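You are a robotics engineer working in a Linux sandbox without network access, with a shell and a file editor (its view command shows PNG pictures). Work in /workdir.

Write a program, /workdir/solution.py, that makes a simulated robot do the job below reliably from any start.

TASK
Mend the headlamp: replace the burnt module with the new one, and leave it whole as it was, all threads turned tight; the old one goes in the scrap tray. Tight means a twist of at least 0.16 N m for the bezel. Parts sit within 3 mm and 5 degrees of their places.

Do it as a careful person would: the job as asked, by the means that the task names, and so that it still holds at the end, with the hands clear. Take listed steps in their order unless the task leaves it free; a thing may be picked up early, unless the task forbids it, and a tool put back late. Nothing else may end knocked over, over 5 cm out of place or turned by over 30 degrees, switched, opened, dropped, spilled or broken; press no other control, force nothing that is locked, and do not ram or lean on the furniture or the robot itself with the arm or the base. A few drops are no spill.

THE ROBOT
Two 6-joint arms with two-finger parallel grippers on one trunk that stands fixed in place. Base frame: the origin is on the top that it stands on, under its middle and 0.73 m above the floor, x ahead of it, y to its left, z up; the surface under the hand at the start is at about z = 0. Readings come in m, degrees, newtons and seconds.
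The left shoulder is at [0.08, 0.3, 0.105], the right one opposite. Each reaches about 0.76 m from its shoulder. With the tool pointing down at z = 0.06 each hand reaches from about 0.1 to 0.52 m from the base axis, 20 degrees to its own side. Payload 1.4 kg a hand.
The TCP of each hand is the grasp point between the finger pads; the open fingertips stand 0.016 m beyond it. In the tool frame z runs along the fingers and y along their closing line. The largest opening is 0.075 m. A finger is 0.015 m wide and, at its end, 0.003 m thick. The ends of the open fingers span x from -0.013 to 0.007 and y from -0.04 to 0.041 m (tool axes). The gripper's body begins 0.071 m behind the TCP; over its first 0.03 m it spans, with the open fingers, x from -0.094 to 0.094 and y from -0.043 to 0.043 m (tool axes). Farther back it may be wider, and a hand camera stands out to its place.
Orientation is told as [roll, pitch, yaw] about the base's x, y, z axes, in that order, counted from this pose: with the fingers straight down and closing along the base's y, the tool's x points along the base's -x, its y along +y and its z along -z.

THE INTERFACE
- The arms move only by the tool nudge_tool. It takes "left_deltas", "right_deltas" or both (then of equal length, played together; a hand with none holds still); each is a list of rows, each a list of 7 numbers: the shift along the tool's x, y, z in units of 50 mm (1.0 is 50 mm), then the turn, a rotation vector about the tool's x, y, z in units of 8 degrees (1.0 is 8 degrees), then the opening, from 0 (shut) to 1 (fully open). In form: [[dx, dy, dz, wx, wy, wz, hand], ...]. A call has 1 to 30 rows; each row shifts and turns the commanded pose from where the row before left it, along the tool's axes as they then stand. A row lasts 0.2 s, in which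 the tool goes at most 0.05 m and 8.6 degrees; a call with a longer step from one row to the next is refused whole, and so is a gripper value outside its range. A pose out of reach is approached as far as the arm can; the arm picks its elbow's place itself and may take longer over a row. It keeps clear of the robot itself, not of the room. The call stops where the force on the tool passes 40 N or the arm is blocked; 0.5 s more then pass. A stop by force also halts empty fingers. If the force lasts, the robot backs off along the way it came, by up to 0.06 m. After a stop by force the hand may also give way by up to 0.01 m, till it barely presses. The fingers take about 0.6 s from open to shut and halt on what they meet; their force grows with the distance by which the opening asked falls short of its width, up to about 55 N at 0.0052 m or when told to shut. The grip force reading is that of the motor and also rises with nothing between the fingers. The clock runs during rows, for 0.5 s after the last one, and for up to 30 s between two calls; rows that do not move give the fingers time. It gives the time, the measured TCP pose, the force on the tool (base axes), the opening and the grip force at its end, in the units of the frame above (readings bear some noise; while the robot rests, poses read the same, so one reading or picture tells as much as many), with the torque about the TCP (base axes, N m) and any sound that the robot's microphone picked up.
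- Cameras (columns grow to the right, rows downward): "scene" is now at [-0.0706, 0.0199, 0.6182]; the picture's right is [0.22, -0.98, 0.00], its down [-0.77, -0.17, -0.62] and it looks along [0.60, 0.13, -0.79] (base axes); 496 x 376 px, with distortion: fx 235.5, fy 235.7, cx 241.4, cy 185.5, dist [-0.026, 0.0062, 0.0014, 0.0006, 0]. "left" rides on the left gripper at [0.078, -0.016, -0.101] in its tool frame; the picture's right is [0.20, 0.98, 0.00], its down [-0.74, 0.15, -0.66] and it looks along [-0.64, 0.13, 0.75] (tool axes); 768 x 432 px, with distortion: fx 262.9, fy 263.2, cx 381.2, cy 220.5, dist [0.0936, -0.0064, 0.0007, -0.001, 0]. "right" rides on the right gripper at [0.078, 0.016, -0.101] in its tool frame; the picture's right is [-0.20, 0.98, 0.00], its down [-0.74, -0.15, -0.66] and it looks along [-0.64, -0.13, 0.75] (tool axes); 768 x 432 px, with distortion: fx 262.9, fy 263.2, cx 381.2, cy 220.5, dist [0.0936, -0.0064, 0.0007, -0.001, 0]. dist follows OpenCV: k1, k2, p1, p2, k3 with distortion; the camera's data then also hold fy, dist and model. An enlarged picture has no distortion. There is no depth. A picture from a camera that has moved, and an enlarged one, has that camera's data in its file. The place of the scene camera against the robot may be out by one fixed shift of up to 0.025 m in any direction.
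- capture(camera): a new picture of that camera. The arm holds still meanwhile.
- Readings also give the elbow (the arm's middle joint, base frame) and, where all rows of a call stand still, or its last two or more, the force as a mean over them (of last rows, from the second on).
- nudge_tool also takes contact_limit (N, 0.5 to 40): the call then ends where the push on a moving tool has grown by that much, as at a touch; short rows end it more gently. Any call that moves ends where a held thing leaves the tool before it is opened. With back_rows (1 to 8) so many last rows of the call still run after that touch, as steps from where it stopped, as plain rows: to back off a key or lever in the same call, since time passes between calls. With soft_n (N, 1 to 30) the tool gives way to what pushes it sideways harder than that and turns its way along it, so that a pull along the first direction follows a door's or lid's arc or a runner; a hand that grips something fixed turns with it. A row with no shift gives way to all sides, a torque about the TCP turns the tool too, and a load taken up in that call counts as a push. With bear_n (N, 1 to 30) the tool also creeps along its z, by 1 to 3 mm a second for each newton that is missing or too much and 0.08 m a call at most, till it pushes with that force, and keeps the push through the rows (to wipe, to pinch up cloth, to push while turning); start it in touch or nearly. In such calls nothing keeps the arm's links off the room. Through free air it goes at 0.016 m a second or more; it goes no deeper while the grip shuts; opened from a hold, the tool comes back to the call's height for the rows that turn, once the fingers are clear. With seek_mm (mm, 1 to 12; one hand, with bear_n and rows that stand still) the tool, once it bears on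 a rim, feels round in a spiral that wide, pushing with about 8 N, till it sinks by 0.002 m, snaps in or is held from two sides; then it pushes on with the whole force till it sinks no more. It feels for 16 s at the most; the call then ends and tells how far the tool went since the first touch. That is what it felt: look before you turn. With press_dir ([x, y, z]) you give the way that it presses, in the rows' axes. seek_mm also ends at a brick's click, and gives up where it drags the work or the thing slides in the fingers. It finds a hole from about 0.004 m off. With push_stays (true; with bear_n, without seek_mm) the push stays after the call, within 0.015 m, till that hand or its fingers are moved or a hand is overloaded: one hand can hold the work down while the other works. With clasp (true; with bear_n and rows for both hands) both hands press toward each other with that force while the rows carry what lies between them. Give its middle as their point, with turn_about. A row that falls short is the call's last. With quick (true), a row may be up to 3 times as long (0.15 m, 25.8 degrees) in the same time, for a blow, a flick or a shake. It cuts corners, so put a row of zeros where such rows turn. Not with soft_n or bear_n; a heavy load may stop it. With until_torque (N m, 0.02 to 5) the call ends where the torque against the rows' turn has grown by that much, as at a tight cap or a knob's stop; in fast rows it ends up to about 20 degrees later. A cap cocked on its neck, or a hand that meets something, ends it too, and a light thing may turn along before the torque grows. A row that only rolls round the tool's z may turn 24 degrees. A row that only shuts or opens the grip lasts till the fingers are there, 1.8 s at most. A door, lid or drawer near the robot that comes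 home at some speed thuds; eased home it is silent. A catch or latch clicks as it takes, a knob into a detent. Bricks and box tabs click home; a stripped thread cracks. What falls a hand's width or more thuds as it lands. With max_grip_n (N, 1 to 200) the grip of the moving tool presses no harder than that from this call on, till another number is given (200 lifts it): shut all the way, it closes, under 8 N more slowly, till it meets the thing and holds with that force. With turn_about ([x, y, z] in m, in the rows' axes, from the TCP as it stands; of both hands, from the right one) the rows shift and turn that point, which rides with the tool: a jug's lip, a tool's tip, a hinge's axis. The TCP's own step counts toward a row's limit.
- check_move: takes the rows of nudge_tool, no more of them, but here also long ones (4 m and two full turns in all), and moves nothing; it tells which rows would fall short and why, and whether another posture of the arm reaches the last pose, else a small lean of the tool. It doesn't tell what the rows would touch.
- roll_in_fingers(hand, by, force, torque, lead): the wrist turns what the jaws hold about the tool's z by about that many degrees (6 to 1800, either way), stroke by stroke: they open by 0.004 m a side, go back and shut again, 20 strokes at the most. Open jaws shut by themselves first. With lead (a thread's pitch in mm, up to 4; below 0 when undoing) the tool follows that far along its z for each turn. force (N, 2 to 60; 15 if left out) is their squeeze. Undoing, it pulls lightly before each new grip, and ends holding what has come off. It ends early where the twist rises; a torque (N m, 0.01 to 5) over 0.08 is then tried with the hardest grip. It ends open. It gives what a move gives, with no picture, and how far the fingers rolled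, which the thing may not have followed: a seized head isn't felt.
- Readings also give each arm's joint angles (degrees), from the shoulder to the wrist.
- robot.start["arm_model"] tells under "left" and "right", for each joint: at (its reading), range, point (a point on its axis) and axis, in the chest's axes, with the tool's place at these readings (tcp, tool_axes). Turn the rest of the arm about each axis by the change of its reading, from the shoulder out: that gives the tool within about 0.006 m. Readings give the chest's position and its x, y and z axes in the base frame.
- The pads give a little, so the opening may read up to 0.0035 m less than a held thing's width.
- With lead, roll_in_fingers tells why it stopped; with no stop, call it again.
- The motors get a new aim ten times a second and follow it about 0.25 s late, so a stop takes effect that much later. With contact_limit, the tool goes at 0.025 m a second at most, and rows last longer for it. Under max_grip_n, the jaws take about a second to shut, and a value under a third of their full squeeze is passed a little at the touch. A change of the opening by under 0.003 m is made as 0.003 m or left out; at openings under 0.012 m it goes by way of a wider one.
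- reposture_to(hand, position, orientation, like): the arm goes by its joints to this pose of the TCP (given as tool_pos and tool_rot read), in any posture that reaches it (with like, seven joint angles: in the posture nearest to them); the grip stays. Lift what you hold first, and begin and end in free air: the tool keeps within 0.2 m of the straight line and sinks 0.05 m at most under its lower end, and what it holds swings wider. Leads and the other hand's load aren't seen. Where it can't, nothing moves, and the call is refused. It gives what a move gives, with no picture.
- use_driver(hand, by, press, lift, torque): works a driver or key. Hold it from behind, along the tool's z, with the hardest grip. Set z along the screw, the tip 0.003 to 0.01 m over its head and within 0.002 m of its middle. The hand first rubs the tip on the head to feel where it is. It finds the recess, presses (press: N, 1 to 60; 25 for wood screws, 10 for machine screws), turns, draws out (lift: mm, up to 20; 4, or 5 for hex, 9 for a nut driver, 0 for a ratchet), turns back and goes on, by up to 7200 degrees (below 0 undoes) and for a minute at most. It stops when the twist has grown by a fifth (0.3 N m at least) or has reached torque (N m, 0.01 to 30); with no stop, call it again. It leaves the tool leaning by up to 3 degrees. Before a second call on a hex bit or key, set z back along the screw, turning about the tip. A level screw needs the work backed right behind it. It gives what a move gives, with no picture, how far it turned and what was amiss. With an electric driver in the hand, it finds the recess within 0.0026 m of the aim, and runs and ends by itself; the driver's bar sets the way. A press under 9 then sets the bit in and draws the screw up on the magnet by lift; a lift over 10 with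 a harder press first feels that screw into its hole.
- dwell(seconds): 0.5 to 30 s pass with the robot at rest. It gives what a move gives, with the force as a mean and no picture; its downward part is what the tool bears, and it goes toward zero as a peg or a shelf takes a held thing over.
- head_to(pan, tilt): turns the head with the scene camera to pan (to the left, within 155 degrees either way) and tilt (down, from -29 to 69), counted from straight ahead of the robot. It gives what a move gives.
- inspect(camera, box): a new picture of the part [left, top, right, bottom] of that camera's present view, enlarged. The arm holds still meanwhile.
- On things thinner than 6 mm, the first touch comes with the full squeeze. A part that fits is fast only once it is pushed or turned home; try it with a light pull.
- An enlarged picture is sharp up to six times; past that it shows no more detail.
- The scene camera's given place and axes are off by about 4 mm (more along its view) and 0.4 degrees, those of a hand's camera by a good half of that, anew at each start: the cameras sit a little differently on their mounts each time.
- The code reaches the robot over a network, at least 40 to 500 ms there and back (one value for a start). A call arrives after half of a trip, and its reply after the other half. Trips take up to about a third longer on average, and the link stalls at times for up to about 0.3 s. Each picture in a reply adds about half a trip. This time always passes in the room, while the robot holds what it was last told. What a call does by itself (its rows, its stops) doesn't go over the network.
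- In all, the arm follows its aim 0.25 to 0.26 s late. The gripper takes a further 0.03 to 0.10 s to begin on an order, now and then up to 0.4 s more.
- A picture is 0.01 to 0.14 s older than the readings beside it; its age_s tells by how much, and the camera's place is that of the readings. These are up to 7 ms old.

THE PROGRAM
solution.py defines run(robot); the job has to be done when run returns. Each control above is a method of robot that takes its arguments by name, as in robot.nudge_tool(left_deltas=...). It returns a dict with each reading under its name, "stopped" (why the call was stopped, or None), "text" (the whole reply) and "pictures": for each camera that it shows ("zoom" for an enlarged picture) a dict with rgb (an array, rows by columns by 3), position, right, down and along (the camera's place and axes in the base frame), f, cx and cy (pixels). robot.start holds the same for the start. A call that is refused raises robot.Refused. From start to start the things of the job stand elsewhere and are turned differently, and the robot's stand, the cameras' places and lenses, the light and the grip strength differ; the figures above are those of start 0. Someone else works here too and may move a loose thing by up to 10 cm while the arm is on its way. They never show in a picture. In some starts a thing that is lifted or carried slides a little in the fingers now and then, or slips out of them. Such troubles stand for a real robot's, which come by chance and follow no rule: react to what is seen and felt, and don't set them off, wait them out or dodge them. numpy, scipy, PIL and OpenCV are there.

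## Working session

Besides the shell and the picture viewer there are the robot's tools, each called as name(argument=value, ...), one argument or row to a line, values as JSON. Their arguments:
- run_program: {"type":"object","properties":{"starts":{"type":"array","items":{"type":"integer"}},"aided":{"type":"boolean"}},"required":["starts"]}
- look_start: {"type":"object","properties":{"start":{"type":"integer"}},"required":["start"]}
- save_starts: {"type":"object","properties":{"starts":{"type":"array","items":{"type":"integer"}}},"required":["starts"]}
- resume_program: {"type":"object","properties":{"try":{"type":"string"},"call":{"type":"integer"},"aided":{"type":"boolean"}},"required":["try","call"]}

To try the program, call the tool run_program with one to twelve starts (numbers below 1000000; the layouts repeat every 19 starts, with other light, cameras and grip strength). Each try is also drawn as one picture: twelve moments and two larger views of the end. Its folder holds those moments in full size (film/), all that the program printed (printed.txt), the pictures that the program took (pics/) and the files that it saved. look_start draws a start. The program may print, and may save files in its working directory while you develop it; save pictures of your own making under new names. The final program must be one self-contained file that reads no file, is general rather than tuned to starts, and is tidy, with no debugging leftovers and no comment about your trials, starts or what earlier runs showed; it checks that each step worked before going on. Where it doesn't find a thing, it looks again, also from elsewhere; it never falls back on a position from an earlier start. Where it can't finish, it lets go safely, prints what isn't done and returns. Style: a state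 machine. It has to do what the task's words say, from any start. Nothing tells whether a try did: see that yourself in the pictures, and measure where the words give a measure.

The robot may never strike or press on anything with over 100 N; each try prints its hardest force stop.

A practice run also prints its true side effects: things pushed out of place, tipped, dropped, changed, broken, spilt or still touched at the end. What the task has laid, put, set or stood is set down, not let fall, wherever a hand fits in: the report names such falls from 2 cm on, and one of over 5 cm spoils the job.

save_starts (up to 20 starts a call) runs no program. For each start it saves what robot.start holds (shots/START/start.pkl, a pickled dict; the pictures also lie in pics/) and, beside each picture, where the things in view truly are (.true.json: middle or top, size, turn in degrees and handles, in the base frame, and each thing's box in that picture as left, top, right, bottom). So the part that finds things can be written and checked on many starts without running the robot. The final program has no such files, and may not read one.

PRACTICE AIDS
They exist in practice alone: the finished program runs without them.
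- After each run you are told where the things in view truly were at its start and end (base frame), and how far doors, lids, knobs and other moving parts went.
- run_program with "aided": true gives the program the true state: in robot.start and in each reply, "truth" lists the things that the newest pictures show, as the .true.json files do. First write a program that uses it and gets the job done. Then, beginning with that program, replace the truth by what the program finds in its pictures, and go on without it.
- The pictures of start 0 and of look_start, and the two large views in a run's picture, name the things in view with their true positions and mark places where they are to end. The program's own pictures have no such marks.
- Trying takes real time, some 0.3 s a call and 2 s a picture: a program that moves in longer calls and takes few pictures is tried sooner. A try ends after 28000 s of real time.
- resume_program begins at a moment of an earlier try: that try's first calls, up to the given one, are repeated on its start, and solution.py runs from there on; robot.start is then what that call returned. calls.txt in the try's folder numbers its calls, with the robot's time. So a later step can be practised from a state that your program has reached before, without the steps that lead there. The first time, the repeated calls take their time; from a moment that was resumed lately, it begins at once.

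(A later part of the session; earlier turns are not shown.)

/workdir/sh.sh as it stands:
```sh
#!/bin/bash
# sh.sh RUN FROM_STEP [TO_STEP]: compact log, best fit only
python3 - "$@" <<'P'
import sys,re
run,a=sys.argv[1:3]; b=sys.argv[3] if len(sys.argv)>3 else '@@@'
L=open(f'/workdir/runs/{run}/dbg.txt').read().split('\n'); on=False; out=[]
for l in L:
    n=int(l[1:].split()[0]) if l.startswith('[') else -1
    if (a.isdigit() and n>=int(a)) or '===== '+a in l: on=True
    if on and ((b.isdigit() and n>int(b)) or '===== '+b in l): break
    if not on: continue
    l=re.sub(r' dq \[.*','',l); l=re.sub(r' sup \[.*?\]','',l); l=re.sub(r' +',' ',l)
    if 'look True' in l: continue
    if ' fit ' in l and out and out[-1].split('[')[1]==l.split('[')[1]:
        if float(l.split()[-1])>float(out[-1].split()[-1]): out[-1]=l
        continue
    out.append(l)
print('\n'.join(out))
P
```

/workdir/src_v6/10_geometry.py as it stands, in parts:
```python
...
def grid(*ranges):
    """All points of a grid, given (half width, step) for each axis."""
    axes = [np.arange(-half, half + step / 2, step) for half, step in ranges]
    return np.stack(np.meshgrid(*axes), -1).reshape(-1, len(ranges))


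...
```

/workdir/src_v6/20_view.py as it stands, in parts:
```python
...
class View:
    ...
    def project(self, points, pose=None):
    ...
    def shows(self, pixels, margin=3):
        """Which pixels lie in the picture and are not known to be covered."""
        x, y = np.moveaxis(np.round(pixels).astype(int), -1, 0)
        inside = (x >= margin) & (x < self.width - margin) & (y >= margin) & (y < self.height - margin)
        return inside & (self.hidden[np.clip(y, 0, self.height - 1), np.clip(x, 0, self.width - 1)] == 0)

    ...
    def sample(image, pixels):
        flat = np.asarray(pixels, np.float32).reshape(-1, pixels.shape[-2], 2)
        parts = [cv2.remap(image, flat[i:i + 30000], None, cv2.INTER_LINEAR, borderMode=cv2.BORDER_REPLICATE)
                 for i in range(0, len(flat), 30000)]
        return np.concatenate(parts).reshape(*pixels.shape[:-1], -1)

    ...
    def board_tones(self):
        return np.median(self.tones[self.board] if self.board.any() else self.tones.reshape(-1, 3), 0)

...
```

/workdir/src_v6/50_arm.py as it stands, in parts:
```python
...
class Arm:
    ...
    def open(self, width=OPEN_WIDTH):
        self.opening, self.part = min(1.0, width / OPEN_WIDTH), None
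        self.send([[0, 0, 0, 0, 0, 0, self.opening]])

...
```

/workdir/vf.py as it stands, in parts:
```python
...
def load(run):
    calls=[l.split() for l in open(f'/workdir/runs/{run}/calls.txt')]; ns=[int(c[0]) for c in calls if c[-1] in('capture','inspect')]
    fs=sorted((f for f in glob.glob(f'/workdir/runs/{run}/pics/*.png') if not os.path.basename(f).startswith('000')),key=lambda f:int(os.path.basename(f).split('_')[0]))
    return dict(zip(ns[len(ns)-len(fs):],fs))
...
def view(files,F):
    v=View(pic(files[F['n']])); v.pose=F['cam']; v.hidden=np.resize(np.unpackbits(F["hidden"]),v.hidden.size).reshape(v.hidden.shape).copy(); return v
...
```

run_program(
  starts=[424,425,426,427,428,429,430,431,432,433,434,435],
  aided=true,
)

```text
start 424: the program ran to its end; ended at 693 s after 522 calls; force stops 0; side effects: none; picture: runs/059_start424/film.png
truly, at the start (base frame, m): new module middle [0.434, -0.12, 0.023], turned -35.0 degrees; lens middle [0.32, -0.05, 0.08], turned -90.0 degrees; bezel middle [0.32, -0.05, 0.067], turned -90.0 degrees; scrap tray top [0.415, 0.135, 0.016], turned -90.0 degrees; scrap tray middle [0.415, 0.135, 0.022], turned -90.0 degrees; headlamp board middle [0.365, -0.05, 0.012], turned -90.0 degrees; headlamp body middle [0.319, -0.05, 0.031], turned -90.0 degrees; headlamp leaflet middle [0.633, -0.05, 0.133], turned -90.0 degrees
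truly, at the end (base frame, m): new module middle [0.319, -0.05, 0.054], turned -19.0 degrees; reflector middle [0.32, -0.05, 0.067], turned -95.0 degrees; lens middle [0.32, -0.05, 0.08], turned -92.0 degrees; bezel middle [0.32, -0.05, 0.067], turned 25.0 degrees; burnt module middle [0.417, 0.131, 0.027], turned -31.0 degrees; scrap tray top [0.415, 0.135, 0.016], turned -90.0 degrees; scrap tray middle [0.415, 0.135, 0.022], turned -90.0 degrees; headlamp body middle [0.319, -0.05, 0.031], turned -91.0 degrees; headlamp board middle [0.365, -0.05, 0.012], turned -90.0 degrees
Trying to take off the reflector and lens: dropped.
Trying to put the burnt module in the scrap tray: dropped.
The headlamp is mended and the burnt module is in the scrap tray.

start 425: the program ran to its end; ended at 1081 s after 727 calls; force stops 0; side effects: none; picture: runs/059_start425/film.png
truly, at the start (base frame, m): new module middle [0.428, -0.112, 0.023], turned 96.0 degrees; lens middle [0.32, 0.0, 0.08], turned -90.0 degrees; bezel middle [0.32, 0.0, 0.067], turned -90.0 degrees; scrap tray top [0.415, 0.185, 0.016], turned -90.0 degrees; scrap tray middle [0.415, 0.185, 0.022], turned -90.0 degrees; headlamp board middle [0.365, 0.0, 0.012], turned -90.0 degrees; headlamp body middle [0.319, 0.0, 0.031], turned -90.0 degrees; headlamp leaflet middle [0.633, 0.0, 0.133], turned -90.0 degrees
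truly, at the end (base frame, m): new module middle [0.319, 0.0, 0.054], turned 48.0 degrees; reflector middle [0.529, -0.032, 0.028], turned 0.0 degrees; lens middle [0.407, -0.075, 0.02], turned -161.0 degrees; bezel middle [0.32, 0.0, 0.067], turned -114.0 degrees; burnt module middle [0.417, 0.183, 0.027], turned -87.0 degrees; scrap tray top [0.415, 0.185, 0.016], turned -90.0 degrees; scrap tray middle [0.415, 0.185, 0.022], turned -90.0 degrees; headlamp body middle [0.319, 0.0, 0.031], turned -91.0 degrees; headlamp board middle [0.365, 0.0, 0.012], turned -90.0 degrees
Trying to put in the new module: dropped.
Trying to put in the new module: the right arm stopped (stopped in row 7 (right hand): the held thing left the tool; the commanded pose is now the measured one).
Trying to put in the new module: the new module has toppled.
Trying to put back the bezel: dropped.
Trying to put back the bezel: the bezel has toppled.
Trying to put back the bezel: the bezel cannot be taken where it seemed to stand.
Trying to stand up what has toppled: the bezel has toppled.
The headlamp is mended and the burnt module is in the scrap tray.

start 426: the program ran to its end; ended at 674 s after 470 calls; force stops 0; side effects: none; picture: runs/059_start426/film.png
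truly, at the start (base frame, m): new module middle [0.386, -0.207, 0.023], turned 70.0 degrees; lens middle [0.32, 0.0, 0.08], turned -90.0 degrees; bezel middle [0.32, 0.0, 0.067], turned -90.0 degrees; scrap tray top [0.441, -0.015, 0.016], turned -73.0 degrees; scrap tray middle [0.441, -0.015, 0.022], turned -73.0 degrees; headlamp board middle [0.365, 0.0, 0.012], turned -90.0 degrees; headlamp body middle [0.319, 0.0, 0.031], turned -90.0 degrees; headlamp leaflet middle [0.633, 0.0, 0.133], turned -90.0 degrees
truly, at the end (base frame, m): lens middle [0.319, 0.0, 0.08], turned -89.0 degrees; bezel middle [0.32, 0.0, 0.067], turned 50.0 degrees; burnt module middle [0.444, -0.013, 0.027], turned -102.0 degrees; scrap tray top [0.441, -0.015, 0.016], turned -73.0 degrees; headlamp body middle [0.319, 0.0, 0.031], turned -91.0 degrees; headlamp board middle [0.365, 0.0, 0.012], turned -90.0 degrees; scrap tray middle [0.441, -0.015, 0.022], turned -73.0 degrees
Trying to take off the bezel: dropped.
Trying to put in the new module: dropped.
The headlamp is mended and the burnt module is in the scrap tray.

start 427: the program ran to its end; ended at 1070 s after 715 calls; force stops 0; side effects: none; picture: runs/059_start427/film.png
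truly, at the start (base frame, m): new module middle [0.363, -0.085, 0.023], turned -82.0 degrees; lens middle [0.27, -0.1, 0.08], turned -90.0 degrees; bezel middle [0.27, -0.1, 0.067], turned -90.0 degrees; scrap tray top [0.365, 0.085, 0.016], turned -90.0 degrees; scrap tray middle [0.365, 0.085, 0.022], turned -90.0 degrees; headlamp board middle [0.315, -0.1, 0.012], turned -90.0 degrees; headlamp body middle [0.269, -0.1, 0.031], turned -90.0 degrees; headlamp leaflet middle [0.583, -0.1, 0.133], turned -90.0 degrees
truly, at the end (base frame, m): new module middle [0.269, -0.1, 0.054], turned -77.0 degrees; reflector middle [0.269, -0.1, 0.067], turned -17.0 degrees; lens middle [0.269, -0.101, 0.08], turned -91.0 degrees; bezel middle [0.27, -0.1, 0.067], turned 29.0 degrees; burnt module middle [0.365, 0.084, 0.027], turned -61.0 degrees; scrap tray top [0.365, 0.085, 0.016], turned -90.0 degrees; headlamp body middle [0.269, -0.1, 0.031], turned -91.0 degrees; headlamp board middle [0.315, -0.1, 0.012], turned -90.0 degrees; scrap tray middle [0.365, 0.085, 0.022], turned -90.0 degrees; headlamp leaflet middle [0.583, -0.1, 0.133], turned -90.0 degrees
Trying to take off the reflector and lens: dropped.
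Trying to put in the new module: dropped.
Trying to put back the reflector and lens: the reflector is not seen under the lens.
Trying to free the hands: the lens has come off the reflector.
Trying to put the lens back on the reflector: the reflector has toppled.
Trying to stand up what has toppled: the reflector has toppled.
The headlamp is mended and the burnt module is in the scrap tray.

start 428: the program ran to its end; ended at 975 s after 522 calls; force stops 0; side effects: none; picture: runs/059_start428/film.png
truly, at the start (base frame, m): new module middle [0.42, -0.013, 0.023], turned 131.0 degrees; lens middle [0.32, 0.05, 0.08], turned -90.0 degrees; bezel middle [0.32, 0.05, 0.067], turned -90.0 degrees; scrap tray top [0.415, 0.235, 0.016], turned -90.0 degrees; scrap tray middle [0.415, 0.235, 0.022], turned -90.0 degrees; headlamp board middle [0.365, 0.05, 0.012], turned -90.0 degrees; headlamp body middle [0.319, 0.05, 0.031], turned -90.0 degrees; headlamp leaflet middle [0.633, 0.05, 0.133], turned -90.0 degrees
truly, at the end (base frame, m): lens middle [0.319, 0.051, 0.08], turned -90.0 degrees; bezel middle [0.32, 0.05, 0.067], turned 25.0 degrees; burnt module middle [0.417, 0.236, 0.027], turned -54.0 degrees; scrap tray top [0.415, 0.235, 0.016], turned -90.0 degrees; scrap tray middle [0.415, 0.235, 0.022], turned -90.0 degrees; headlamp body middle [0.319, 0.05, 0.031], turned -91.0 degrees; headlamp board middle [0.365, 0.05, 0.012], turned -90.0 degrees
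Trying to take off the reflector and lens: dropped.
Trying to put the lens back on the reflector: the reflector has toppled.
Trying to put in the new module: dropped.
The headlamp is mended and the burnt module is in the scrap tray.

start 429: the program ran to its end; ended at 766 s after 460 calls; force stops 0; side effects: none; picture: runs/059_start429/film.png
truly, at the start (base frame, m): new module middle [0.455, -0.046, 0.023], turned 101.0 degrees; lens middle [0.32, 0.0, 0.08], turned -90.0 degrees; bezel middle [0.32, 0.0, 0.067], turned -90.0 degrees; scrap tray top [0.415, 0.185, 0.016], turned -90.0 degrees; scrap tray middle [0.415, 0.185, 0.022], turned -90.0 degrees; headlamp board middle [0.365, 0.0, 0.012], turned -90.0 degrees; headlamp body middle [0.319, 0.0, 0.031], turned -90.0 degrees; headlamp leaflet middle [0.633, 0.0, 0.133], turned -90.0 degrees
truly, at the end (base frame, m): reflector middle [0.319, 0.0, 0.067], turned -109.0 degrees; lens middle [0.319, 0.0, 0.08], turned -108.0 degrees; bezel middle [0.32, 0.0, 0.067], turned 32.0 degrees; burnt module middle [0.414, 0.184, 0.027], turned 113.0 degrees; scrap tray top [0.415, 0.185, 0.016], turned -90.0 degrees; scrap tray middle [0.415, 0.185, 0.022], turned -90.0 degrees; headlamp body middle [0.319, 0.0, 0.031], turned -91.0 degrees; headlamp board middle [0.365, 0.0, 0.012], turned -90.0 degrees
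Trying to take off the bezel: dropped.
Trying to put the burnt module in the scrap tray: dropped.
The headlamp is mended and the burnt module is in the scrap tray.

start 430: the program ran to its end; ended at 1524 s after 758 calls; force stops 0; side effects: none; picture: runs/059_start430/film.png
truly, at the start (base frame, m): new module middle [0.392, -0.011, 0.023], turned 138.0 degrees; lens middle [0.32, 0.0, 0.08], turned -90.0 degrees; bezel middle [0.32, 0.0, 0.067], turned -90.0 degrees; scrap tray top [0.415, 0.185, 0.016], turned -90.0 degrees; scrap tray middle [0.415, 0.185, 0.022], turned -90.0 degrees; headlamp board middle [0.365, 0.0, 0.012], turned -90.0 degrees; headlamp body middle [0.319, 0.0, 0.031], turned -90.0 degrees; headlamp leaflet middle [0.633, 0.0, 0.133], turned -90.0 degrees
truly, at the end (base frame, m): reflector middle [0.321, -0.002, 0.067], turned -88.0 degrees; lens middle [0.32, -0.002, 0.08], turned -87.0 degrees; bezel middle [0.086, 0.009, 0.024], turned 79.0 degrees; burnt module middle [0.415, 0.183, 0.027], turned -26.0 degrees; scrap tray top [0.415, 0.185, 0.016], turned -90.0 degrees; scrap tray middle [0.415, 0.185, 0.022], turned -90.0 degrees; headlamp body middle [0.318, -0.001, 0.031], turned -90.0 degrees; headlamp board middle [0.365, 0.0, 0.012], turned -90.0 degrees
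Trying to put in the new module: dropped.
Trying to put back the bezel: dropped.
Trying to put back the bezel: the bezel has toppled.
Trying to stand up what has toppled: the bezel has toppled.
Trying to stand up what has toppled: the bezel has toppled.
Trying to stand up what has toppled: the bezel has toppled.
Trying to stand up what has toppled: the bezel has toppled.
Trying to stand up what has toppled: the bezel has toppled.
Trying to stand up what has toppled: the bezel has toppled.
Trying to stand up what has toppled: the bezel has toppled.
Trying to stand up what has toppled: the bezel has toppled.
Trying to stand up what has toppled: the bezel has toppled.
Trying to stand up what has toppled: the bezel has toppled.
Trying to stand up what has toppled: the bezel has toppled.
Trying to stand up what has toppled: the bezel has toppled.
Trying to stand up what has toppled: the bezel has toppled.
Not done: stand up what has toppled; put back the bezel; screw the bezel tight; draw the hands clear.

start 431: the program ran to its end; ended at 893 s after 485 calls; force stops 0; side effects: none; picture: runs/059_start431/film.png
truly, at the start (base frame, m): new module middle [0.391, -0.026, 0.023], turned -45.0 degrees; lens middle [0.27, 0.1, 0.08], turned -90.0 degrees; bezel middle [0.27, 0.1, 0.067], turned -90.0 degrees; scrap tray top [0.365, 0.285, 0.016], turned -90.0 degrees; scrap tray middle [0.365, 0.285, 0.022], turned -90.0 degrees; headlamp board middle [0.315, 0.1, 0.012], turned -90.0 degrees; headlamp body middle [0.269, 0.1, 0.031], turned -90.0 degrees; headlamp leaflet middle [0.583, 0.1, 0.133], turned -90.0 degrees
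truly, at the end (base frame, m): lens middle [0.269, 0.1, 0.08], turned -91.0 degrees; bezel middle [0.27, 0.1, 0.067], turned 26.0 degrees; burnt module middle [0.351, 0.263, 0.027], turned -53.0 degrees; scrap tray top [0.365, 0.285, 0.016], turned -90.0 degrees; scrap tray middle [0.365, 0.285, 0.022], turned -90.0 degrees; headlamp body middle [0.269, 0.1, 0.031], turned -91.0 degrees; headlamp board middle [0.315, 0.1, 0.012], turned -90.0 degrees; headlamp leaflet middle [0.583, 0.1, 0.133], turned -90.0 degrees
Trying to take off the reflector and lens: dropped.
Trying to put the burnt module in the scrap tray: dropped.
Trying to put the burnt module in the scrap tray: the burnt module has toppled.
The headlamp is mended and the burnt module is in the scrap tray.

start 432: the program ran to its end; ended at 1605 s after 1044 calls; force stops 0; side effects: none; picture: runs/059_start432/film.png
truly, at the start (base frame, m): new module middle [0.459, -0.228, 0.023], turned -156.0 degrees; lens middle [0.32, -0.05, 0.08], turned -90.0 degrees; bezel middle [0.32, -0.05, 0.067], turned -90.0 degrees; scrap tray top [0.413, -0.018, 0.016], turned -97.0 degrees; headlamp board middle [0.365, -0.05, 0.012], turned -90.0 degrees; headlamp body middle [0.319, -0.05, 0.031], turned -90.0 degrees; scrap tray middle [0.413, -0.018, 0.022], turned -97.0 degrees; headlamp leaflet middle [0.633, -0.05, 0.133], turned -90.0 degrees
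truly, at the end (base frame, m): new module middle [0.319, -0.05, 0.054], turned -61.0 degrees; lens middle [0.32, -0.05, 0.08], turned -178.0 degrees; bezel middle [0.32, -0.05, 0.067], turned 165.0 degrees; burnt module middle [0.42, -0.021, 0.027], turned -84.0 degrees; scrap tray top [0.415, -0.018, 0.016], turned -96.0 degrees; headlamp body middle [0.319, -0.05, 0.031], turned -91.0 degrees; headlamp board middle [0.365, -0.05, 0.012], turned -90.0 degrees; scrap tray middle [0.415, -0.018, 0.022], turned -96.0 degrees
Trying to take off the bezel: the lamp comes up with the bezel.
Trying to unscrew the bezel: the right arm stopped (stopped in row 10 (right hand): the held thing left the tool; the commanded pose is now the measured one).
Trying to unscrew the bezel: the bezel has toppled.
Trying to stand up what has toppled: the lamp comes up with the bezel.
Trying to unscrew the bezel: the bezel is not on the lamp.
Trying to take off the reflector and lens: dropped.
Trying to put the lens back on the reflector: the reflector cannot be taken where it seemed to stand.
Trying to put the lens back on the reflector: the reflector cannot be taken where it seemed to stand.
Trying to stand up what has toppled: the reflector has toppled.
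Trying to stand up what has toppled: the reflector has toppled.
Trying to stand up what has toppled: the reflector has toppled.
Trying to put the burnt module in the scrap tray: dropped.
Trying to put the burnt module in the scrap tray: the burnt module cannot be taken where it seemed to stand.
The headlamp is mended and the burnt module is in the scrap tray.

start 433: the program ran to its end; ended at 1485 s after 905 calls; force stops 0; side effects: none; picture: runs/059_start433/film.png
truly, at the start (base frame, m): new module middle [0.421, -0.187, 0.023], turned 125.0 degrees; lens middle [0.32, 0.0, 0.08], turned -90.0 degrees; bezel middle [0.32, 0.0, 0.067], turned -90.0 degrees; scrap tray top [0.415, 0.185, 0.016], turned -90.0 degrees; scrap tray middle [0.415, 0.185, 0.022], turned -90.0 degrees; headlamp board middle [0.365, 0.0, 0.012], turned -90.0 degrees; headlamp body middle [0.319, 0.0, 0.031], turned -90.0 degrees; headlamp leaflet middle [0.633, 0.0, 0.133], turned -90.0 degrees
truly, at the end (base frame, m): reflector middle [0.319, 0.0, 0.067], turned -89.0 degrees; lens middle [0.319, 0.001, 0.08], turned -88.0 degrees; bezel middle [0.32, 0.0, 0.067], turned 28.0 degrees; burnt module middle [0.416, 0.185, 0.027], turned -57.0 degrees; scrap tray top [0.415, 0.185, 0.016], turned -90.0 degrees; scrap tray middle [0.415, 0.185, 0.022], turned -90.0 degrees; headlamp body middle [0.319, 0.0, 0.031], turned -91.0 degrees; headlamp board middle [0.365, 0.0, 0.012], turned -90.0 degrees
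Trying to take off the reflector and lens: dropped.
Trying to put in the new module: dropped.
Trying to put in the new module: the new module cannot be taken where it seemed to stand.
Trying to stand up what has toppled: the new module does not lie where it seemed to.
Trying to put in the new module: the new module cannot be taken where it seemed to stand.
Trying to stand up what has toppled: the new module does not lie where it seemed to.
Trying to put in the new module: the new module cannot be taken where it seemed to stand.
Trying to stand up what has toppled: the new module has toppled.
Trying to stand up what has toppled: the fingers did not close on the new module.
Trying to stand up what has toppled: the left arm stopped (stopped in row 1 (left hand): the held thing left the tool; the commanded pose is now the measured one).
Trying to stand up what has toppled: the fingers did not close on the new module.
Trying to stand up what has toppled: the fingers did not close on the new module.
Trying to stand up what has toppled: the fingers did not close on the new module.
Trying to stand up what has toppled: the new module does not lie where it seemed to.
Trying to put in the new module: the new module has toppled.
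The headlamp is mended and the burnt module is in the scrap tray.

start 434: the program ran to its end; ended at 1073 s after 669 calls; force stops 0; side effects: none; picture: runs/059_start434/film.png
truly, at the start (base frame, m): new module middle [0.436, -0.279, 0.023], turned -108.0 degrees; lens middle [0.32, -0.1, 0.08], turned -90.0 degrees; bezel middle [0.32, -0.1, 0.067], turned -90.0 degrees; scrap tray top [0.415, 0.085, 0.016], turned -90.0 degrees; headlamp board middle [0.365, -0.1, 0.012], turned -90.0 degrees; headlamp body middle [0.319, -0.1, 0.031], turned -90.0 degrees; scrap tray middle [0.415, 0.085, 0.022], turned -90.0 degrees; headlamp leaflet middle [0.633, -0.1, 0.133], turned -90.0 degrees
truly, at the end (base frame, m): new module middle [0.32, -0.1, 0.054], turned -16.0 degrees; reflector middle [0.319, -0.1, 0.067], turned -121.0 degrees; lens middle [0.319, -0.1, 0.08], turned -120.0 degrees; bezel middle [0.32, -0.1, 0.067], turned -101.0 degrees; burnt module middle [0.417, 0.084, 0.027], turned -93.0 degrees; scrap tray top [0.415, 0.085, 0.016], turned -90.0 degrees; headlamp body middle [0.319, -0.1, 0.031], turned -91.0 degrees; scrap tray middle [0.415, 0.085, 0.022], turned -90.0 degrees; headlamp board middle [0.365, -0.1, 0.012], turned -90.0 degrees; headlamp leaflet middle [0.633, -0.1, 0.133], turned -90.0 degrees
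Trying to put the burnt module in the scrap tray: dropped.
Trying to put back the bezel: dropped.
Trying to put back the bezel: the bezel has toppled.
Trying to put back the bezel: the bezel cannot be taken where it seemed to stand.
Trying to stand up what has toppled: the bezel has toppled.
Trying to stand up what has toppled: the bezel has toppled.
The headlamp is mended and the burnt module is in the scrap tray.

start 435: the program ran to its end; ended at 1388 s after 663 calls; force stops 0; side effects: none; picture: runs/059_start435/film.png
truly, at the start (base frame, m): new module middle [0.456, -0.082, 0.023], turned 136.0 degrees; lens middle [0.32, 0.0, 0.08], turned -90.0 degrees; bezel middle [0.32, 0.0, 0.067], turned -90.0 degrees; scrap tray top [0.415, 0.185, 0.016], turned -90.0 degrees; scrap tray middle [0.415, 0.185, 0.022], turned -90.0 degrees; headlamp board middle [0.365, 0.0, 0.012], turned -90.0 degrees; headlamp body middle [0.319, 0.0, 0.031], turned -90.0 degrees; headlamp leaflet middle [0.633, 0.0, 0.133], turned -90.0 degrees
truly, at the end (base frame, m): new module middle [0.456, -0.082, 0.023], turned 136.0 degrees; reflector middle [0.543, 0.056, 0.017], turned 180.0 degrees; lens middle [0.24, 0.159, 0.02], turned -77.0 degrees; bezel middle [0.241, 0.081, 0.036], turned 27.0 degrees; burnt module middle [0.319, 0.0, 0.054], turned -89.0 degrees; scrap tray top [0.415, 0.185, 0.016], turned -90.0 degrees; scrap tray middle [0.415, 0.185, 0.022], turned -90.0 degrees; headlamp body middle [0.319, 0.0, 0.031], turned -89.0 degrees; headlamp board middle [0.365, 0.0, 0.012], turned -90.0 degrees
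truly, parts that move: light switch rocker turns from -7 (shut) to 7 (open) degrees: 7 at the start, 7 to 7 on the way, 7 at the end
Trying to take off the reflector and lens: dropped.
Trying to put the lens back on the reflector: the reflector has toppled.
Trying to stand up what has toppled: the fingers did not close on the reflector.
Trying to stand up what has toppled: the reflector has toppled.
Trying to stand up what has toppled: the reflector has toppled.
Trying to stand up what has toppled: the reflector has toppled.
Trying to stand up what has toppled: the reflector has toppled.
Trying to stand up what has toppled: the reflector has toppled.
Trying to stand up what has toppled: the reflector has toppled.
Trying to stand up what has toppled: the reflector has toppled.
Trying to stand up what has toppled: the reflector does not lie where it seemed to.
Trying to put the lens back on the reflector: the reflector has toppled.
Trying to stand up what has toppled: the reflector does not lie where it seemed to.
Trying to put the lens back on the reflector: the reflector has toppled.
Trying to stand up what has toppled: the reflector has toppled.
Trying to stand up what has toppled: the reflector has toppled.
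Trying to stand up what has toppled: the reflector has toppled.
Not done: stand up what has toppled; put the lens back on the reflector; put the burnt module in the scrap tray; put in the new module; put back the reflector and lens; put back the bezel; screw the bezel tight; draw the hands clear.
```

```bash
cd /workdir; ./sh.sh 059_start432 PARK_BEZEL PARK_OPTICS | grep -vE "nospot|find .* None" | cut -c1-150 | head -120
```

```text
[84 161s] ===== PARK_BEZEL
[84 161s] PLAN bezel right lean 0 -60 5.9
[85 163s] move r foot [318.4 -50.9 93.5] tilt 0.2 spin -100 err [-1.4 -0.4 -1.0] F [-0.6, -2.3, -1.6] tw 0.04 w 0.075
[86 165s] move r foot [318.9 -50.5 94.8] tilt 0.3 spin -60 err [-0.8 0.1 0.3] F [-1.1, -0.1, -0.2] tw 0.0 w 0.075
[87 165s] open r foot [319.3 -50.8 94.7] tilt 0.2 spin -60 err [-0.4 -0.2 0.2] F [-1.6, -3.1, -1.4] tw 0.03 w 0.075 0.0
[89 165s] fit bezel [320.0 -49.2 47.3] tilt [-0.0 0.1] share 0.83
[90 167s] move r foot [320.0 -49.5 95.3] tilt 0.1 spin -60 err [-0.0 -0.4 0.7] F [-2.0, -1.9, -0.7] tw 0.02 w 0.075
[91 168s] move r foot [318.7 -49.4 46.1] tilt 0.1 spin -60 err [-1.3 -0.3 -1.3] F [-0.4, 0.8, 0.3] tw 0.03 w 0.075
[92 171s] shake r foot [319.9 -49.6 46.5] tilt 0.1 spin -60 err [-0.2 -0.5 -0.9] F [1.2, 0.3, 0.0] tw 0.04 w 0.075
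[94 171s] fit bezel [319.9 -48.9 47.3] tilt [ 0.0 -0.1] share 0.80
[95 174s] shake r foot [321.4 -49.2 47.4] tilt 0.1 spin -60 err [ 1.4 -0.2 0.1] F [1.2, 0.7, 0.5] tw 0.0 w 0.075
[97 174s] fit bezel [319.9 -48.8 47.3] tilt [ 0.0 -0.0] share 0.81
[98 177s] TRUTH lens [320.0 -50.0 72.0] tilt 0 yaw -89.0
[98 177s] TRUTH bezel [321.0 -50.0 47.0] tilt 0 yaw 30.0
[98 177s] TRUTH headlamp body [320.0 -50.0 12.0] tilt 0 yaw -90.0
[98 177s] close r foot [320.1 -49.4 47.6] tilt 0.0 spin -60 err [ 0.3 -0.4 0.3] F [0.8, 0.0, -0.7] tw -0.01 w 0.0457 19.0
[99 180s] TRUTH bezel [321.0 -51.0 50.0] tilt 0 yaw 59.0
[99 180s] move r foot [319.7 -49.1 50.6] tilt 0.3 spin -90 err [-0.2 0.2 -1.0] F [1.5, 1.3, -0.1] tw -0.07 w 0.0457
[101 181s] TRUTH lens [320.0 -51.0 72.0] tilt 0 yaw -89.0
[101 181s] TRUTH bezel [321.0 -51.0 56.0] tilt 1 yaw 60.0
[101 181s] move r foot [319.2 -50.1 56.5] tilt 0.5 spin -90 err [-0.6 -0.6 -1.1] F [0.5, -0.9, -1.0] tw -0.04 w 0.0457
[102 181s] stays_behind True
[103 183s] TRUTH bezel [320.0 -51.0 61.0] tilt 1 yaw 60.0
[103 183s] move r foot [318.9 -50.9 61.6] tilt 0.6 spin -90 err [-0.9 -1.3 -3.0] F [0.4, 0.5, -1.3] tw -0.01 w 0.0457
[104 183s] stays_behind False
[105 185s] TRUTH lens [319.0 -51.0 72.0] tilt 0 yaw -89.0
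[105 185s] TRUTH bezel [320.0 -50.0 49.0] tilt 0 yaw 60.0
[105 185s] TRUTH headlamp body [319.0 -51.0 12.0] tilt 0 yaw -90.0
[105 185s] move r foot [320.5 -50.1 48.3] tilt 0.2 spin -90 err [ 0.5 -0.9 0.7] F [0.0, 0.2, 0.3] tw -0.01 w 0.0457
[105 185s] !!!! TROUBLE the lamp comes up with the bezel
[105 185s] ===== RECOVER
[106 186s] TRUTH bezel [320.0 -51.0 48.0] tilt 0 yaw 60.0
[106 186s] open r foot [320.3 -49.9 47.2] tilt 0.2 spin -90 err [ 0.3 -0.6 -0.4] F [-0.1, -0.1, 1.0] tw -0.02 w 0.0628 0.0
[107 188s] move r foot [320.7 -50.4 94.0] tilt 0.4 spin -90 err [ 0.6 -0.4 -1.5] F [-0.5, -1.5, -0.5] tw -0.01 w 0.0628
[107 188s] ===== UNSCREW
[108 194s] move r foot [319.8 -49.1 95.8] tilt 0.2 spin 100 err [-0.1 0.4 0.3] F [-0.3, -0.5, -0.7] tw 0.01 w 0.0628
[109 195s] open r foot [319.9 -49.2 95.8] tilt 0.2 spin 100 err [-0.0 0.2 0.4] F [1.3, 1.4, 1.5] tw 0.04 w 0.0747 0.1
[111 195s] fit bezel [320.2 -52.1 46.2] tilt [-0.1 -0.2] share 0.91
[112 196s] move r foot [320.9 -52.6 96.5] tilt 0.2 spin 100 err [ 0.7 -0.5 0.3] F [4.1, 2.7, 0.7] tw -0.05 w 0.0747
[113 198s] move r foot [319.9 -52.2 46.8] tilt 0.1 spin 100 err [-0.3 -0.1 0.6] F [-0.5, -0.5, 0.4] tw -0.03 w 0.0747
[114 199s] move r foot [319.4 -52.6 46.7] tilt 0.1 spin 100 err [-0.7 -0.4 0.4] F [-1.2, -0.9, -0.5] tw 0.03 w 0.0747
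[115 202s] shake r foot [320.4 -52.8 46.1] tilt 0.3 spin 100 err [ 0.3 -0.5 -0.1] F [1.2, 1.1, 0.1] tw 0.0 w 0.0747
[117 202s] fit bezel [319.7 -51.3 47.0] tilt [-0.1 -0.2] share 0.95
[118 205s] shake r foot [320.0 -52.6 46.2] tilt 0.2 spin 100 err [ 0.4 -1.2 -0.7] F [0.4, 0.3, 0.3] tw 0.02 w 0.0747
[120 205s] fit bezel [319.7 -51.4 47.0] tilt [-0.1 -0.2] share 0.94
[121 207s] close r foot [320.9 -53.1 46.5] tilt 0.2 spin 100 err [ 0.9 -1.6 -0.5] F [1.5, 1.1, 1.0] tw -0.06 w 0.046 29.9
[122 210s] TRUTH lens [308.0 -50.0 72.0] tilt 9 yaw -91.0
[122 210s] TRUTH bezel [312.0 -50.0 46.0] tilt 9 yaw 61.0
[122 210s] TRUTH headlamp body [317.0 -50.0 12.0] tilt 9 yaw -90.0
[122 210s] NOTE stopped in row 10 (right hand): the held thing left the tool; the commanded pose is now the measured one ['stopped in row 10 (right ha
[122 210s] !!!! TROUBLE the right arm stopped (stopped in row 10 (right hand): the held thing left the tool; the commanded pose is now the measured on
[122 210s] ===== RECOVER
[123 212s] open r foot [341.8 -47.1 50.9] tilt 4.8 spin -100 err [3.1 0.3 0.2] F [-0.3, -0.8, 0.0] tw 0.0 w 0.0635 0.0
[124 217s] TRUTH lens [300.0 -50.0 71.0] tilt 17 yaw -88.0
[124 217s] TRUTH bezel [304.0 -50.0 46.0] tilt 17 yaw 1.0
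[124 217s] TRUTH headlamp body [316.0 -50.0 11.0] tilt 17 yaw -90.0
[124 217s] move r foot [346.0 -37.4 93.5] tilt 2.0 spin -100 err [ 3.5 8.9 -1.3] F [1.8, 0.7, 0.6] tw -0.01 w 0.0635
[124 217s] ===== UNSCREW
[125 223s] TRUTH lens [307.0 -50.0 72.0] tilt 14 yaw -88.0
[125 223s] TRUTH bezel [308.0 -50.0 47.0] tilt 14 yaw 0.0
[125 223s] TRUTH headlamp body [317.0 -50.0 12.0] tilt 14 yaw -90.0
[126 224s] move r foot [319.2 -51.3 93.6] tilt 0.3 spin 100 err [-0.4 0.2 -1.2] F [1.0, 1.1, 1.5] tw 0.03 w 0.0635
[127 225s] open r foot [319.0 -51.2 93.6] tilt 0.3 spin 100 err [-0.6 0.3 -1.2] F [1.8, 0.8, -0.2] tw 0.02 w 0.075 0.0
[129 225s] fit bezel [301.7 -53.0 46.4] tilt [-0.2 -0.1] share 0.23
[131 225s] fit bezel [305.3 -49.8 51.1] tilt [-3.3 -0.1] share 0.29
[133 228s] move r foot [316.8 -50.9 94.8] tilt 0.5 spin 100 err [-1.1 0.0 -1.0] F [-1.1, -0.3, -1.2] tw -0.01 w 0.075
[134 232s] move r foot [321.2 -47.6 96.3] tilt 0.2 spin 0 err [-0.0 0.9 0.5] F [1.3, 0.1, -0.1] tw -0.04 w 0.075
[136 232s] fit bezel [314.4 -49.2 46.7] tilt [-0.0 -0.7] share 0.24
[138 232s] fit bezel [313.5 -49.1 48.2] tilt [2.0 0.2] share 0.25
[139 236s] move r foot [ 317.3 -390.3 148.8] tilt 0.5 spin 0 err [-1.5 0.2 -1.2] F [-2.1, 1.0, -1.4] tw -0.01 w 0.075
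[141 240s] move l foot [244.2 97.8 167.2] tilt 0.7 spin 0 err [-1.3 -0.5 -2.6] F [-2.6, 3.2, -1.9] tw 0.04 w 0.075
[143 242s] move l foot [243.9 98.3 168.1] tilt 0.4 spin 60 err [-1.5 -0.0 -1.9] F [0.5, -1.8, 1.0] tw 0.08 w 0.075
[145 247s] move l foot [242.8 98.6 168.2] tilt 0.2 spin -60 err [-2.7 0.3 -1.8] F [2.2, -0.9, 0.5] tw -0.02 w 0.075
[147 251s] move l foot [320.1 390.3 148.6] tilt 0.7 spin 0 err [-2.6 0.8 -1.4] F [-3.3, -0.6, -1.5] tw 0.03 w 0.075
[148 254s] move r foot [ 274.3 -129.0 168.6] tilt 0.4 spin 0 err [-0.9 -0.7 -1.4] F [-0.9, -2.1, -1.8] tw -0.01 w 0.075
[150 256s] move r foot [ 274.9 -127.7 169.8] tilt 0.2 spin 60 err [-0.2 0.7 -0.2] F [1.5, 2.5, 2.1] tw 0.04 w 0.075
[152 261s] move r foot [ 274.9 -128.6 169.2] tilt 0.2 spin -60 err [-0.2 -0.2 -0.8] F [2.7, 3.1, 2.0] tw -0.01 w 0.075
[154 267s] move r foot [ 318.9 -392.0 148.9] tilt 0.4 spin 0 err [ 0.1 -1.5 -1.1] F [-0.5, -0.1, -0.6] tw 0.04 w 0.075
[155 267s] find toppled bezel ('array', array([290.5, -62.5, 12.0]))
[155 267s] !!!! TROUBLE the bezel has toppled
[155 267s] ===== RECOVER
[155 267s] ===== RIGHT
[156 273s] TRUTH lens [306.0 -50.0 72.0] tilt 14 yaw -88.0
[156 273s] move r foot [290.5 -63.9 86.4] tilt 0.3 spin -90 err [ 0.0 -1.2 -0.6] F [-0.5, -2.7, -0.6] tw -0.03 w 0.075
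[158 276s] move r foot [289.2 -62.7 85.8] tilt 0.4 spin -30 err [-1.2 0.0 -1.2] F [-3.1, -3.7, -1.0] tw 0.05 w 0.075
[160 278s] move r foot [289.9 -61.6 85.5] tilt 0.1 spin 30 err [-0.5 1.0 -1.5] F [1.7, 1.9, 0.8] tw 0.01 w 0.075
[162 281s] move r foot [290.4 -62.7 85.7] tilt 0.1 spin 90 err [-0.1 -0.1 -1.3] F [1.4, 1.2, 0.2] tw 0.02 w 0.075
[163 281s] tumble locate bezel [307.2 -45.7 72.6] [-13.9 -22.9 96.3] share 0.51
[163 281s] PLAN bezel left tumble [ 64.2 33.0 -33.0] top [ 13.9 22.9 -96.3] at [307.2 -45.7 72.6]
[164 307s] move r foot [ 317.7 -391.8 148.5] tilt 0.4 spin 0 err [-1.0 -1.3 -1.5] F [-2.5, 1.6, -1.1] tw -0.08 w 0.075
[165 313s] move l foot [305.8 -43.4 40.1] tilt 0.6 spin 64 err [-1.3 1.6 -2.9] F [-3.2, 2.5, -2.0] tw 0.05 w 0.075
[166 314s] open l foot [306.3 -43.7 40.3] tilt 0.6 spin 64 err [-0.9 1.3 -2.7] F [-1.4, 2.1, -0.1] tw -0.01 w 0.075 0.1
[167 314s] move l foot [307.3 -44.6 39.9] tilt 0.4 spin 64 err [-0.2 0.7 -0.3] F [2.9, -1.2, 1.2] tw -0.01 w 0.075
[168 316s] move l foot [307.1 -43.6 7.2] tilt 0.4 spin 64 err [-0.2 1.7 -4.8] F [1.0, -1.0, 1.4] tw 0.03 w 0.075
[170 319s] shake l foot [306.8 -44.4 7.3] tilt 0.4 spin 64 err [-0.5 0.7 -4.7] F [1.2, -0.9, 1.7] tw 0.01 w 0.075
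[171 321s] TRUTH lens [311.0 -53.0 77.0] tilt 7 yaw -88.0
[171 321s] TRUTH bezel [314.0 -53.0 52.0] tilt 7 yaw 4.0
[171 321s] TRUTH headlamp body [317.0 -51.0 11.0] tilt 7 yaw -89.0
[171 321s] close l foot [316.8 -49.3 9.4] tilt 2.1 spin 64 err [ 7.2 -2.7 -2.6] F [-0.6, 1.9, -0.2] tw 0.02 w 0.0465 18.4
[172 323s] TRUTH lens [317.0 -52.0 76.0] tilt 2 yaw -88.0
[172 323s] TRUTH bezel [319.0 -52.0 51.0] tilt 2 yaw 36.0
[172 323s] TRUTH headlamp body [319.0 -51.0 12.0] tilt 2 yaw -89.0
[172 323s] move l foot [317.8 -47.3 8.0] tilt 0.4 spin 34 err [ 0.7 1.6 -5.4] F [2.3, -2.0, 0.8] tw -0.06 w 0.046
[174 324s] TRUTH lens [316.0 -52.0 80.0] tilt 2 yaw -89.0
[174 324s] TRUTH bezel [318.0 -51.0 56.0] tilt 2 yaw 36.0
[174 324s] TRUTH headlamp body [318.0 -50.0 16.0] tilt 2 yaw -90.0
[174 324s] move l foot [317.5 -46.4 11.9] tilt 0.6 spin 34 err [ 0.6 2.1 -7.4] F [0.1, -0.1, -4.3] tw 0.01 w 0.046
[175 324s] stays_behind False
[176 326s] TRUTH lens [316.0 -51.0 75.0] tilt 2 yaw -89.0
[176 326s] TRUTH bezel [318.0 -51.0 50.0] tilt 2 yaw 36.0
[176 326s] TRUTH headlamp body [318.0 -50.0 12.0] tilt 2 yaw -90.0
[176 326s] move l foot [317.1 -46.1 5.4] tilt 0.7 spin 34 err [ 0.1 2.3 -4.0] F [-0.3, 0.3, 0.0] tw -0.02 w 0.046
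[176 326s] !!!! TROUBLE the lamp comes up with the bezel
[176 326s] ===== RECOVER
[177 327s] TRUTH lens [321.0 -50.0 72.0] tilt 0 yaw -90.0
[177 327s] TRUTH bezel [320.0 -50.0 47.0] tilt 0 yaw 36.0
[177 327s] TRUTH headlamp body [319.0 -50.0 12.0] tilt 0 yaw -90.0
[177 327s] open l foot [316.9 -46.3 5.5] tilt 0.7 spin 34 err [-0.1 2.1 -3.9] F [0.6, -0.2, 0.0] tw -0.02 w 0.063 0.0
[178 328s] move l foot [317.8 -43.8 40.8] tilt 0.6 spin 34 err [ 0.5 2.1 -2.2] F [0.0, -0.1, -0.7] tw 0.05 w 0.063
[178 328s] ===== UNSCREW
```

```bash
cd /workdir; ./sh.sh 059_start425 FIT_BEZEL | grep -E "DROP|TRUTH (refl|lens)|=====|TROUBLE" | cut -c1-120 | head -30
```

```text
[351 487s] ===== FIT_BEZEL
[364 503s] #### DROP bezel row 4 of 5
[365 506s] TRUTH lens [325.0 -9.0 66.0] tilt 17 yaw -90.0
[366 510s] !!!! TROUBLE dropped
[366 510s] ===== RECOVER
[367 511s] ===== FIT_BEZEL
[370 513s] TRUTH reflector [323.0 -5.0 50.0] tilt 17 yaw -91.0
[398 552s] !!!! TROUBLE the bezel has toppled
[398 552s] ===== RECOVER
[398 552s] ===== RIGHT
[434 624s] ===== FIT_BEZEL
[478 674s] !!!! TROUBLE the bezel cannot be taken where it seemed to stand
[478 674s] ===== RECOVER
[479 675s] ===== RIGHT
[530 781s] !!!! TROUBLE the bezel has toppled
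[530 781s] ===== RECOVER
[530 781s] ===== RIGHT
[556 843s] ===== FIT_BEZEL
[578 873s] TRUTH reflector [332.0 -13.0 37.0] tilt 46 yaw -96.0
[578 873s] TRUTH lens [338.0 -20.0 49.0] tilt 46 yaw -94.0
[581 876s] TRUTH reflector [332.0 -13.0 36.0] tilt 46 yaw -97.0
[584 878s] TRUTH reflector [461.0 -18.0 6.0] tilt 90 yaw 169.0
[584 878s] TRUTH lens [407.0 -75.0 12.0] tilt 180 yaw -161.0
[585 880s] TRUTH reflector [529.0 -32.0 10.0] tilt 90 yaw 0.0
[602 897s] ===== TIGHTEN
[725 1075s] ===== WITHDRAW
```

```bash
cd /workdir; cat t_st.py | head -30; grep -l "stays_behind False" runs/*/dbg.txt; grep -c "stays_behind True" runs/*/dbg.txt | awk -F: '{s+=$2; n+=($2>0)} END {print s,n}'; python3 vf.py 059_start432 102 104
```

```text
from vf import *
run='020_start6'; files=load(run); Fs=pickle.load(open(f'runs/{run}/fits.pkl','rb'))
ims=[]
for n in (253,256,259,272,285):
    F=[f for f in Fs if f['n']==n]; v=view(files,F[1]); Bc=F[0]['Bc']
    Fw=[f for f in Fs if f['n']==n-1]; w=view(files,Fw[1])
    ex=frame(origin=[.3195-Bc[0],-.050-Bc[1],.043])
    S=NECK_FOOT
    for rise in (.002,.0003):
      for pose,sup in S.spot(w,ex,grid((.005,.001),(.005,.001),(.003*(rise>.001),.001))):
            p,sh=S.fit(v,S.fit(w,pose,ex,.01,rise)[0],ex,.01,rise)
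            print(n,rise,round(sup,2),((p[:3,3]+Bc)*1000).round(1),round(sh,2))
    pose=S.spot(w,ex,grid((.005,.001),(.005,.001),(0,.001)))[0][0]; p,sh=S.fit(v,S.fit(w,pose,ex,.01,rise)[0],ex,.01,rise)
    c=v.project(p[:3,3]+[0,0,.0]).astype(int)
    for im in (draw(v,S,p),):
        x0=max(0,c[0]-96); y0=max(0,c[1]-80)
        ims.append(cv2.resize(im[y0:y0+108,x0:x0+192],None,fx=4,fy=4,interpolation=cv2.INTER_CUBIC))
mont(ims[:4],'pics/m.png',2)
runs/059_start432/dbg.txt
372 131
```

View /workdir/pics/m.png

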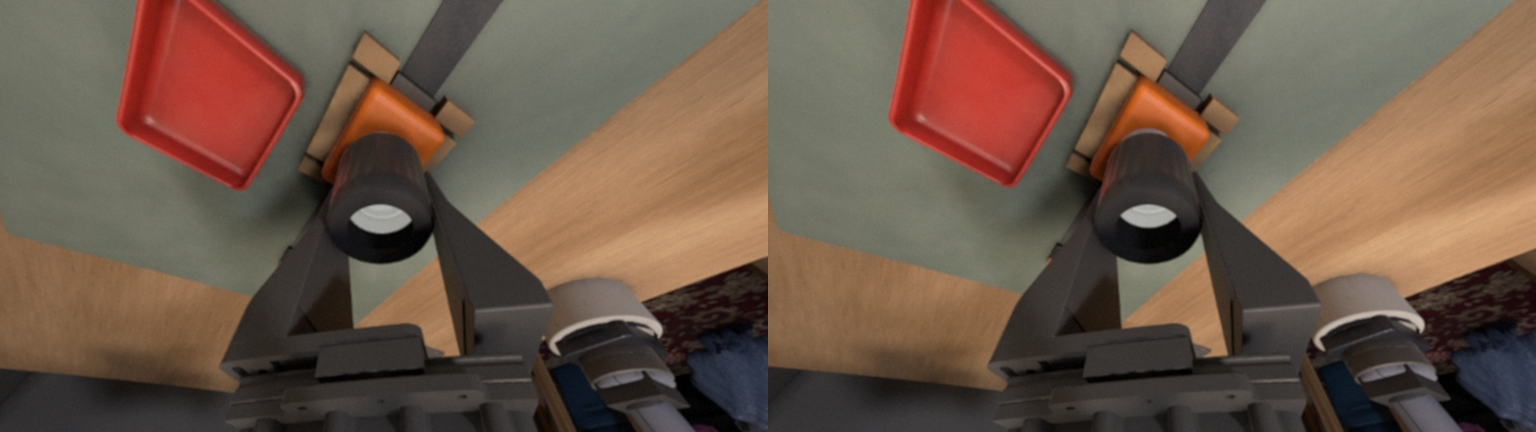

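```bash
cd /workdir; cat > t_stay.py <<'E'
from vf import *
import os
def rise(lamp,before,after):
    points = lamp + grid((0.04, 0.001), (0.04, 0.001), (0, 1)) - 0.003 * UP
    rises=np.arange(-0.006,0.03,0.001)
    ok=before.shows(before.project(points)) & after.shows(after.project(points + rises[:,None,None]*UP)).all(0)
    points=points[ok]
    def orange(view,p): return np.clip(view.sample(view.tones, view.project(p))[..., 1] - before.board_tones[1], 0.35, 0.6)
    e=np.abs(orange(after,points+rises[:,None,None]*UP)-orange(before,points)).sum(1)
    return rises[e.argmin()]*1000
def old(lamp,before,after):
    points = lamp + grid((0.04, 0.001), (0.04, 0.001), (0, 1)) - 0.003 * UP
    points = points[before.shows(before.project(points)) & after.shows(after.project(points))]
    def orange(view, projector): return np.clip(view.sample(view.tones, projector.project(points))[:, 1] - before.board_tones[1], 0.35, 0.6)
    first = orange(before, before)
    return np.abs(orange(after, after) - first).sum() / np.abs(orange(after, before) - first).sum()
rows=[]
for d in sorted(glob.glob('runs/0[45]*')):
    run=d[5:]
    if not os.path.exists(d+'/fits.pkl') or not os.path.exists(d+'/pics'): continue
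    Fs=[F for F in pickle.load(open(d+'/fits.pkl','rb')) if F['name']=='stays']
    if not Fs: continue
    try: files=load(run)
    except Exception: continue
    first=None; last=None
    for F in Fs:
        try: vs=[view(files,dict(n=n,cam=c,hidden=h)) for n,c,h in zip(F['n'],F['cams'],F['hidden'])]
        except KeyError: continue
        if F['n'][0]!=last: first=vs[0]; k=0
        last=F['n'][1]; k+=1
        rows.append((run,F['n'][1],k,old(F['lamp'],*vs),rise(F['lamp'],first,vs[1]),rise(F['lamp'],*vs),(vs[1].pose-first.pose)[2,3]*1000))
pickle.dump(rows,open('/tmp/stay.pkl','wb'))
A=np.array([r[2:] for r in rows]); print(len(A))
np.set_printoptions(precision=2,suppress=True)
for k in (1,2,3,4):
    a=A[A[:,0]==k]; print(k,len(a),'ratio',np.percentile(a[:,1],[50,90,99,100]),'h first',np.percentile(a[:,2],[0,5,50,95,100]),'h prev',np.percentile(a[:,3],[0,5,50,95,100]),'cam',np.percentile(a[:,4],[0,50,100]))
for r in sorted(rows,key=lambda r:-r[3])[:8]: print(r)
E
timeout 570 python3 t_stay.py
```

```text
347
1 106 ratio [0.26 0.43 0.61 1.38] h first [-3.   -0.75  0.    1.    3.  ] h prev [-3.   -0.75  0.    1.    3.  ] cam [0.98 5.74 9.24]
2 81 ratio [0.2  0.36 0.89 1.24] h first [-5. -1.  1.  2.  3.] h prev [-6. -1.  0.  1.  2.] cam [ 8.47 12.29 15.46]
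3 80 ratio [0.19 0.33 0.52 0.6 ] h first [-2. -1.  1.  3.  3.] h prev [-2.  0.  0.  1.  1.] cam [15.77 18.79 22.55]
4 80 ratio [0.18 0.27 0.49 0.71] h first [-2. -1.  1.  4.  5.] h prev [-1. -1.  0.  1.  5.] cam [22.65 26.09 29.43]
('059_start432', 175, 1, np.float32(1.3817102), np.float64(3.000000000000001), np.float64(3.000000000000001), np.float64(5.150943667371482))
('059_start432', 104, 2, np.float32(1.2352694), np.float64(-5.0), np.float64(-6.0), np.float64(12.130897332243206))
('043_start253', 110, 2, np.float32(0.8081225), np.float64(-2.0), np.float64(-4.0), np.float64(12.923829814283582))
('043_start254', 113, 4, np.float32(0.7064616), np.float64(4.999999999999999), np.float64(4.999999999999999), np.float64(27.407420839214492))
('050_start407', 111, 1, np.float32(0.6139727), np.float64(1.0), np.float64(1.0), np.float64(3.077293937535197))
('049_start291', 113, 3, np.float32(0.5995755), np.float64(-1.0), np.float64(-2.0), np.float64(18.577044045808343))
('050_start405', 100, 1, np.float32(0.59905213), np.float64(-3.0), np.float64(-3.0), np.float64(6.738972678926841))
('046_start272', 106, 1, np.float32(0.57230306), np.float64(-2.0), np.float64(-2.0), np.float64(6.574061368916778))
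```

```bash
cd /workdir; for x in "059_start432 100|102|104" "043_start253 106|108|110" "043_start254 109|111|113" "050_start407 109|111" "049_start291 111|113" "050_start405 98|100"; do set -- $x; grep -E "^\[($2) .*look" runs/$1/dbg.txt | cut -c1-60; echo; done
```

```text
[100 180s]   look True jump [ 0.0 -0.7 -0.6] dq [ 0.1  0.4 -
[102 181s]   look True jump [-0.1  0.2  0.1] dq [ 0.1  0.4 -
[104 183s]   look True jump [ 1.4 -0.9  0.3] dq [ 0.0  0.3 -

[106 196s]   look True jump [-0.2 -0.4 -0.6] dq [ 0.6  0.0  
[108 198s]   look True jump [-0.1  0.9  0.8] dq [ 0.6  0.1  
[110 199s]   look True jump [ 0.7 -0.5  0.0] dq [ 0.6  0.0  

[109 236s]   look True jump [-0.1  0.3  0.1] dq [-0.4  0.7 -
[111 239s]   look True jump [-0.4 -0.0  0.3] dq [-0.4  0.6 -
[113 241s]   look True jump [-1.2  1.7  3.0] dq [-0.3  0.5 -

[109 244s]   look True jump [-0.7 -1.6 -0.7] dq [-0.3  0.3 -
[111 246s]   look True jump [0.5 0.3 0.2] dq [-0.2  0.3 -0.1

[111 204s]   look True jump [0.0 0.0 0.0] dq [ 0.6 -0.0  0.5
[113 205s]   look True jump [ 0.9 -0.6  0.3] dq [ 0.6 -0.0  

[98 212s]   look True jump [ 0.0 -1.1 -0.9] dq [ 0.6  0.1  0
[100 214s]   look True jump [ 1.6 -0.2  1.0] dq [ 0.5  0.0  
```

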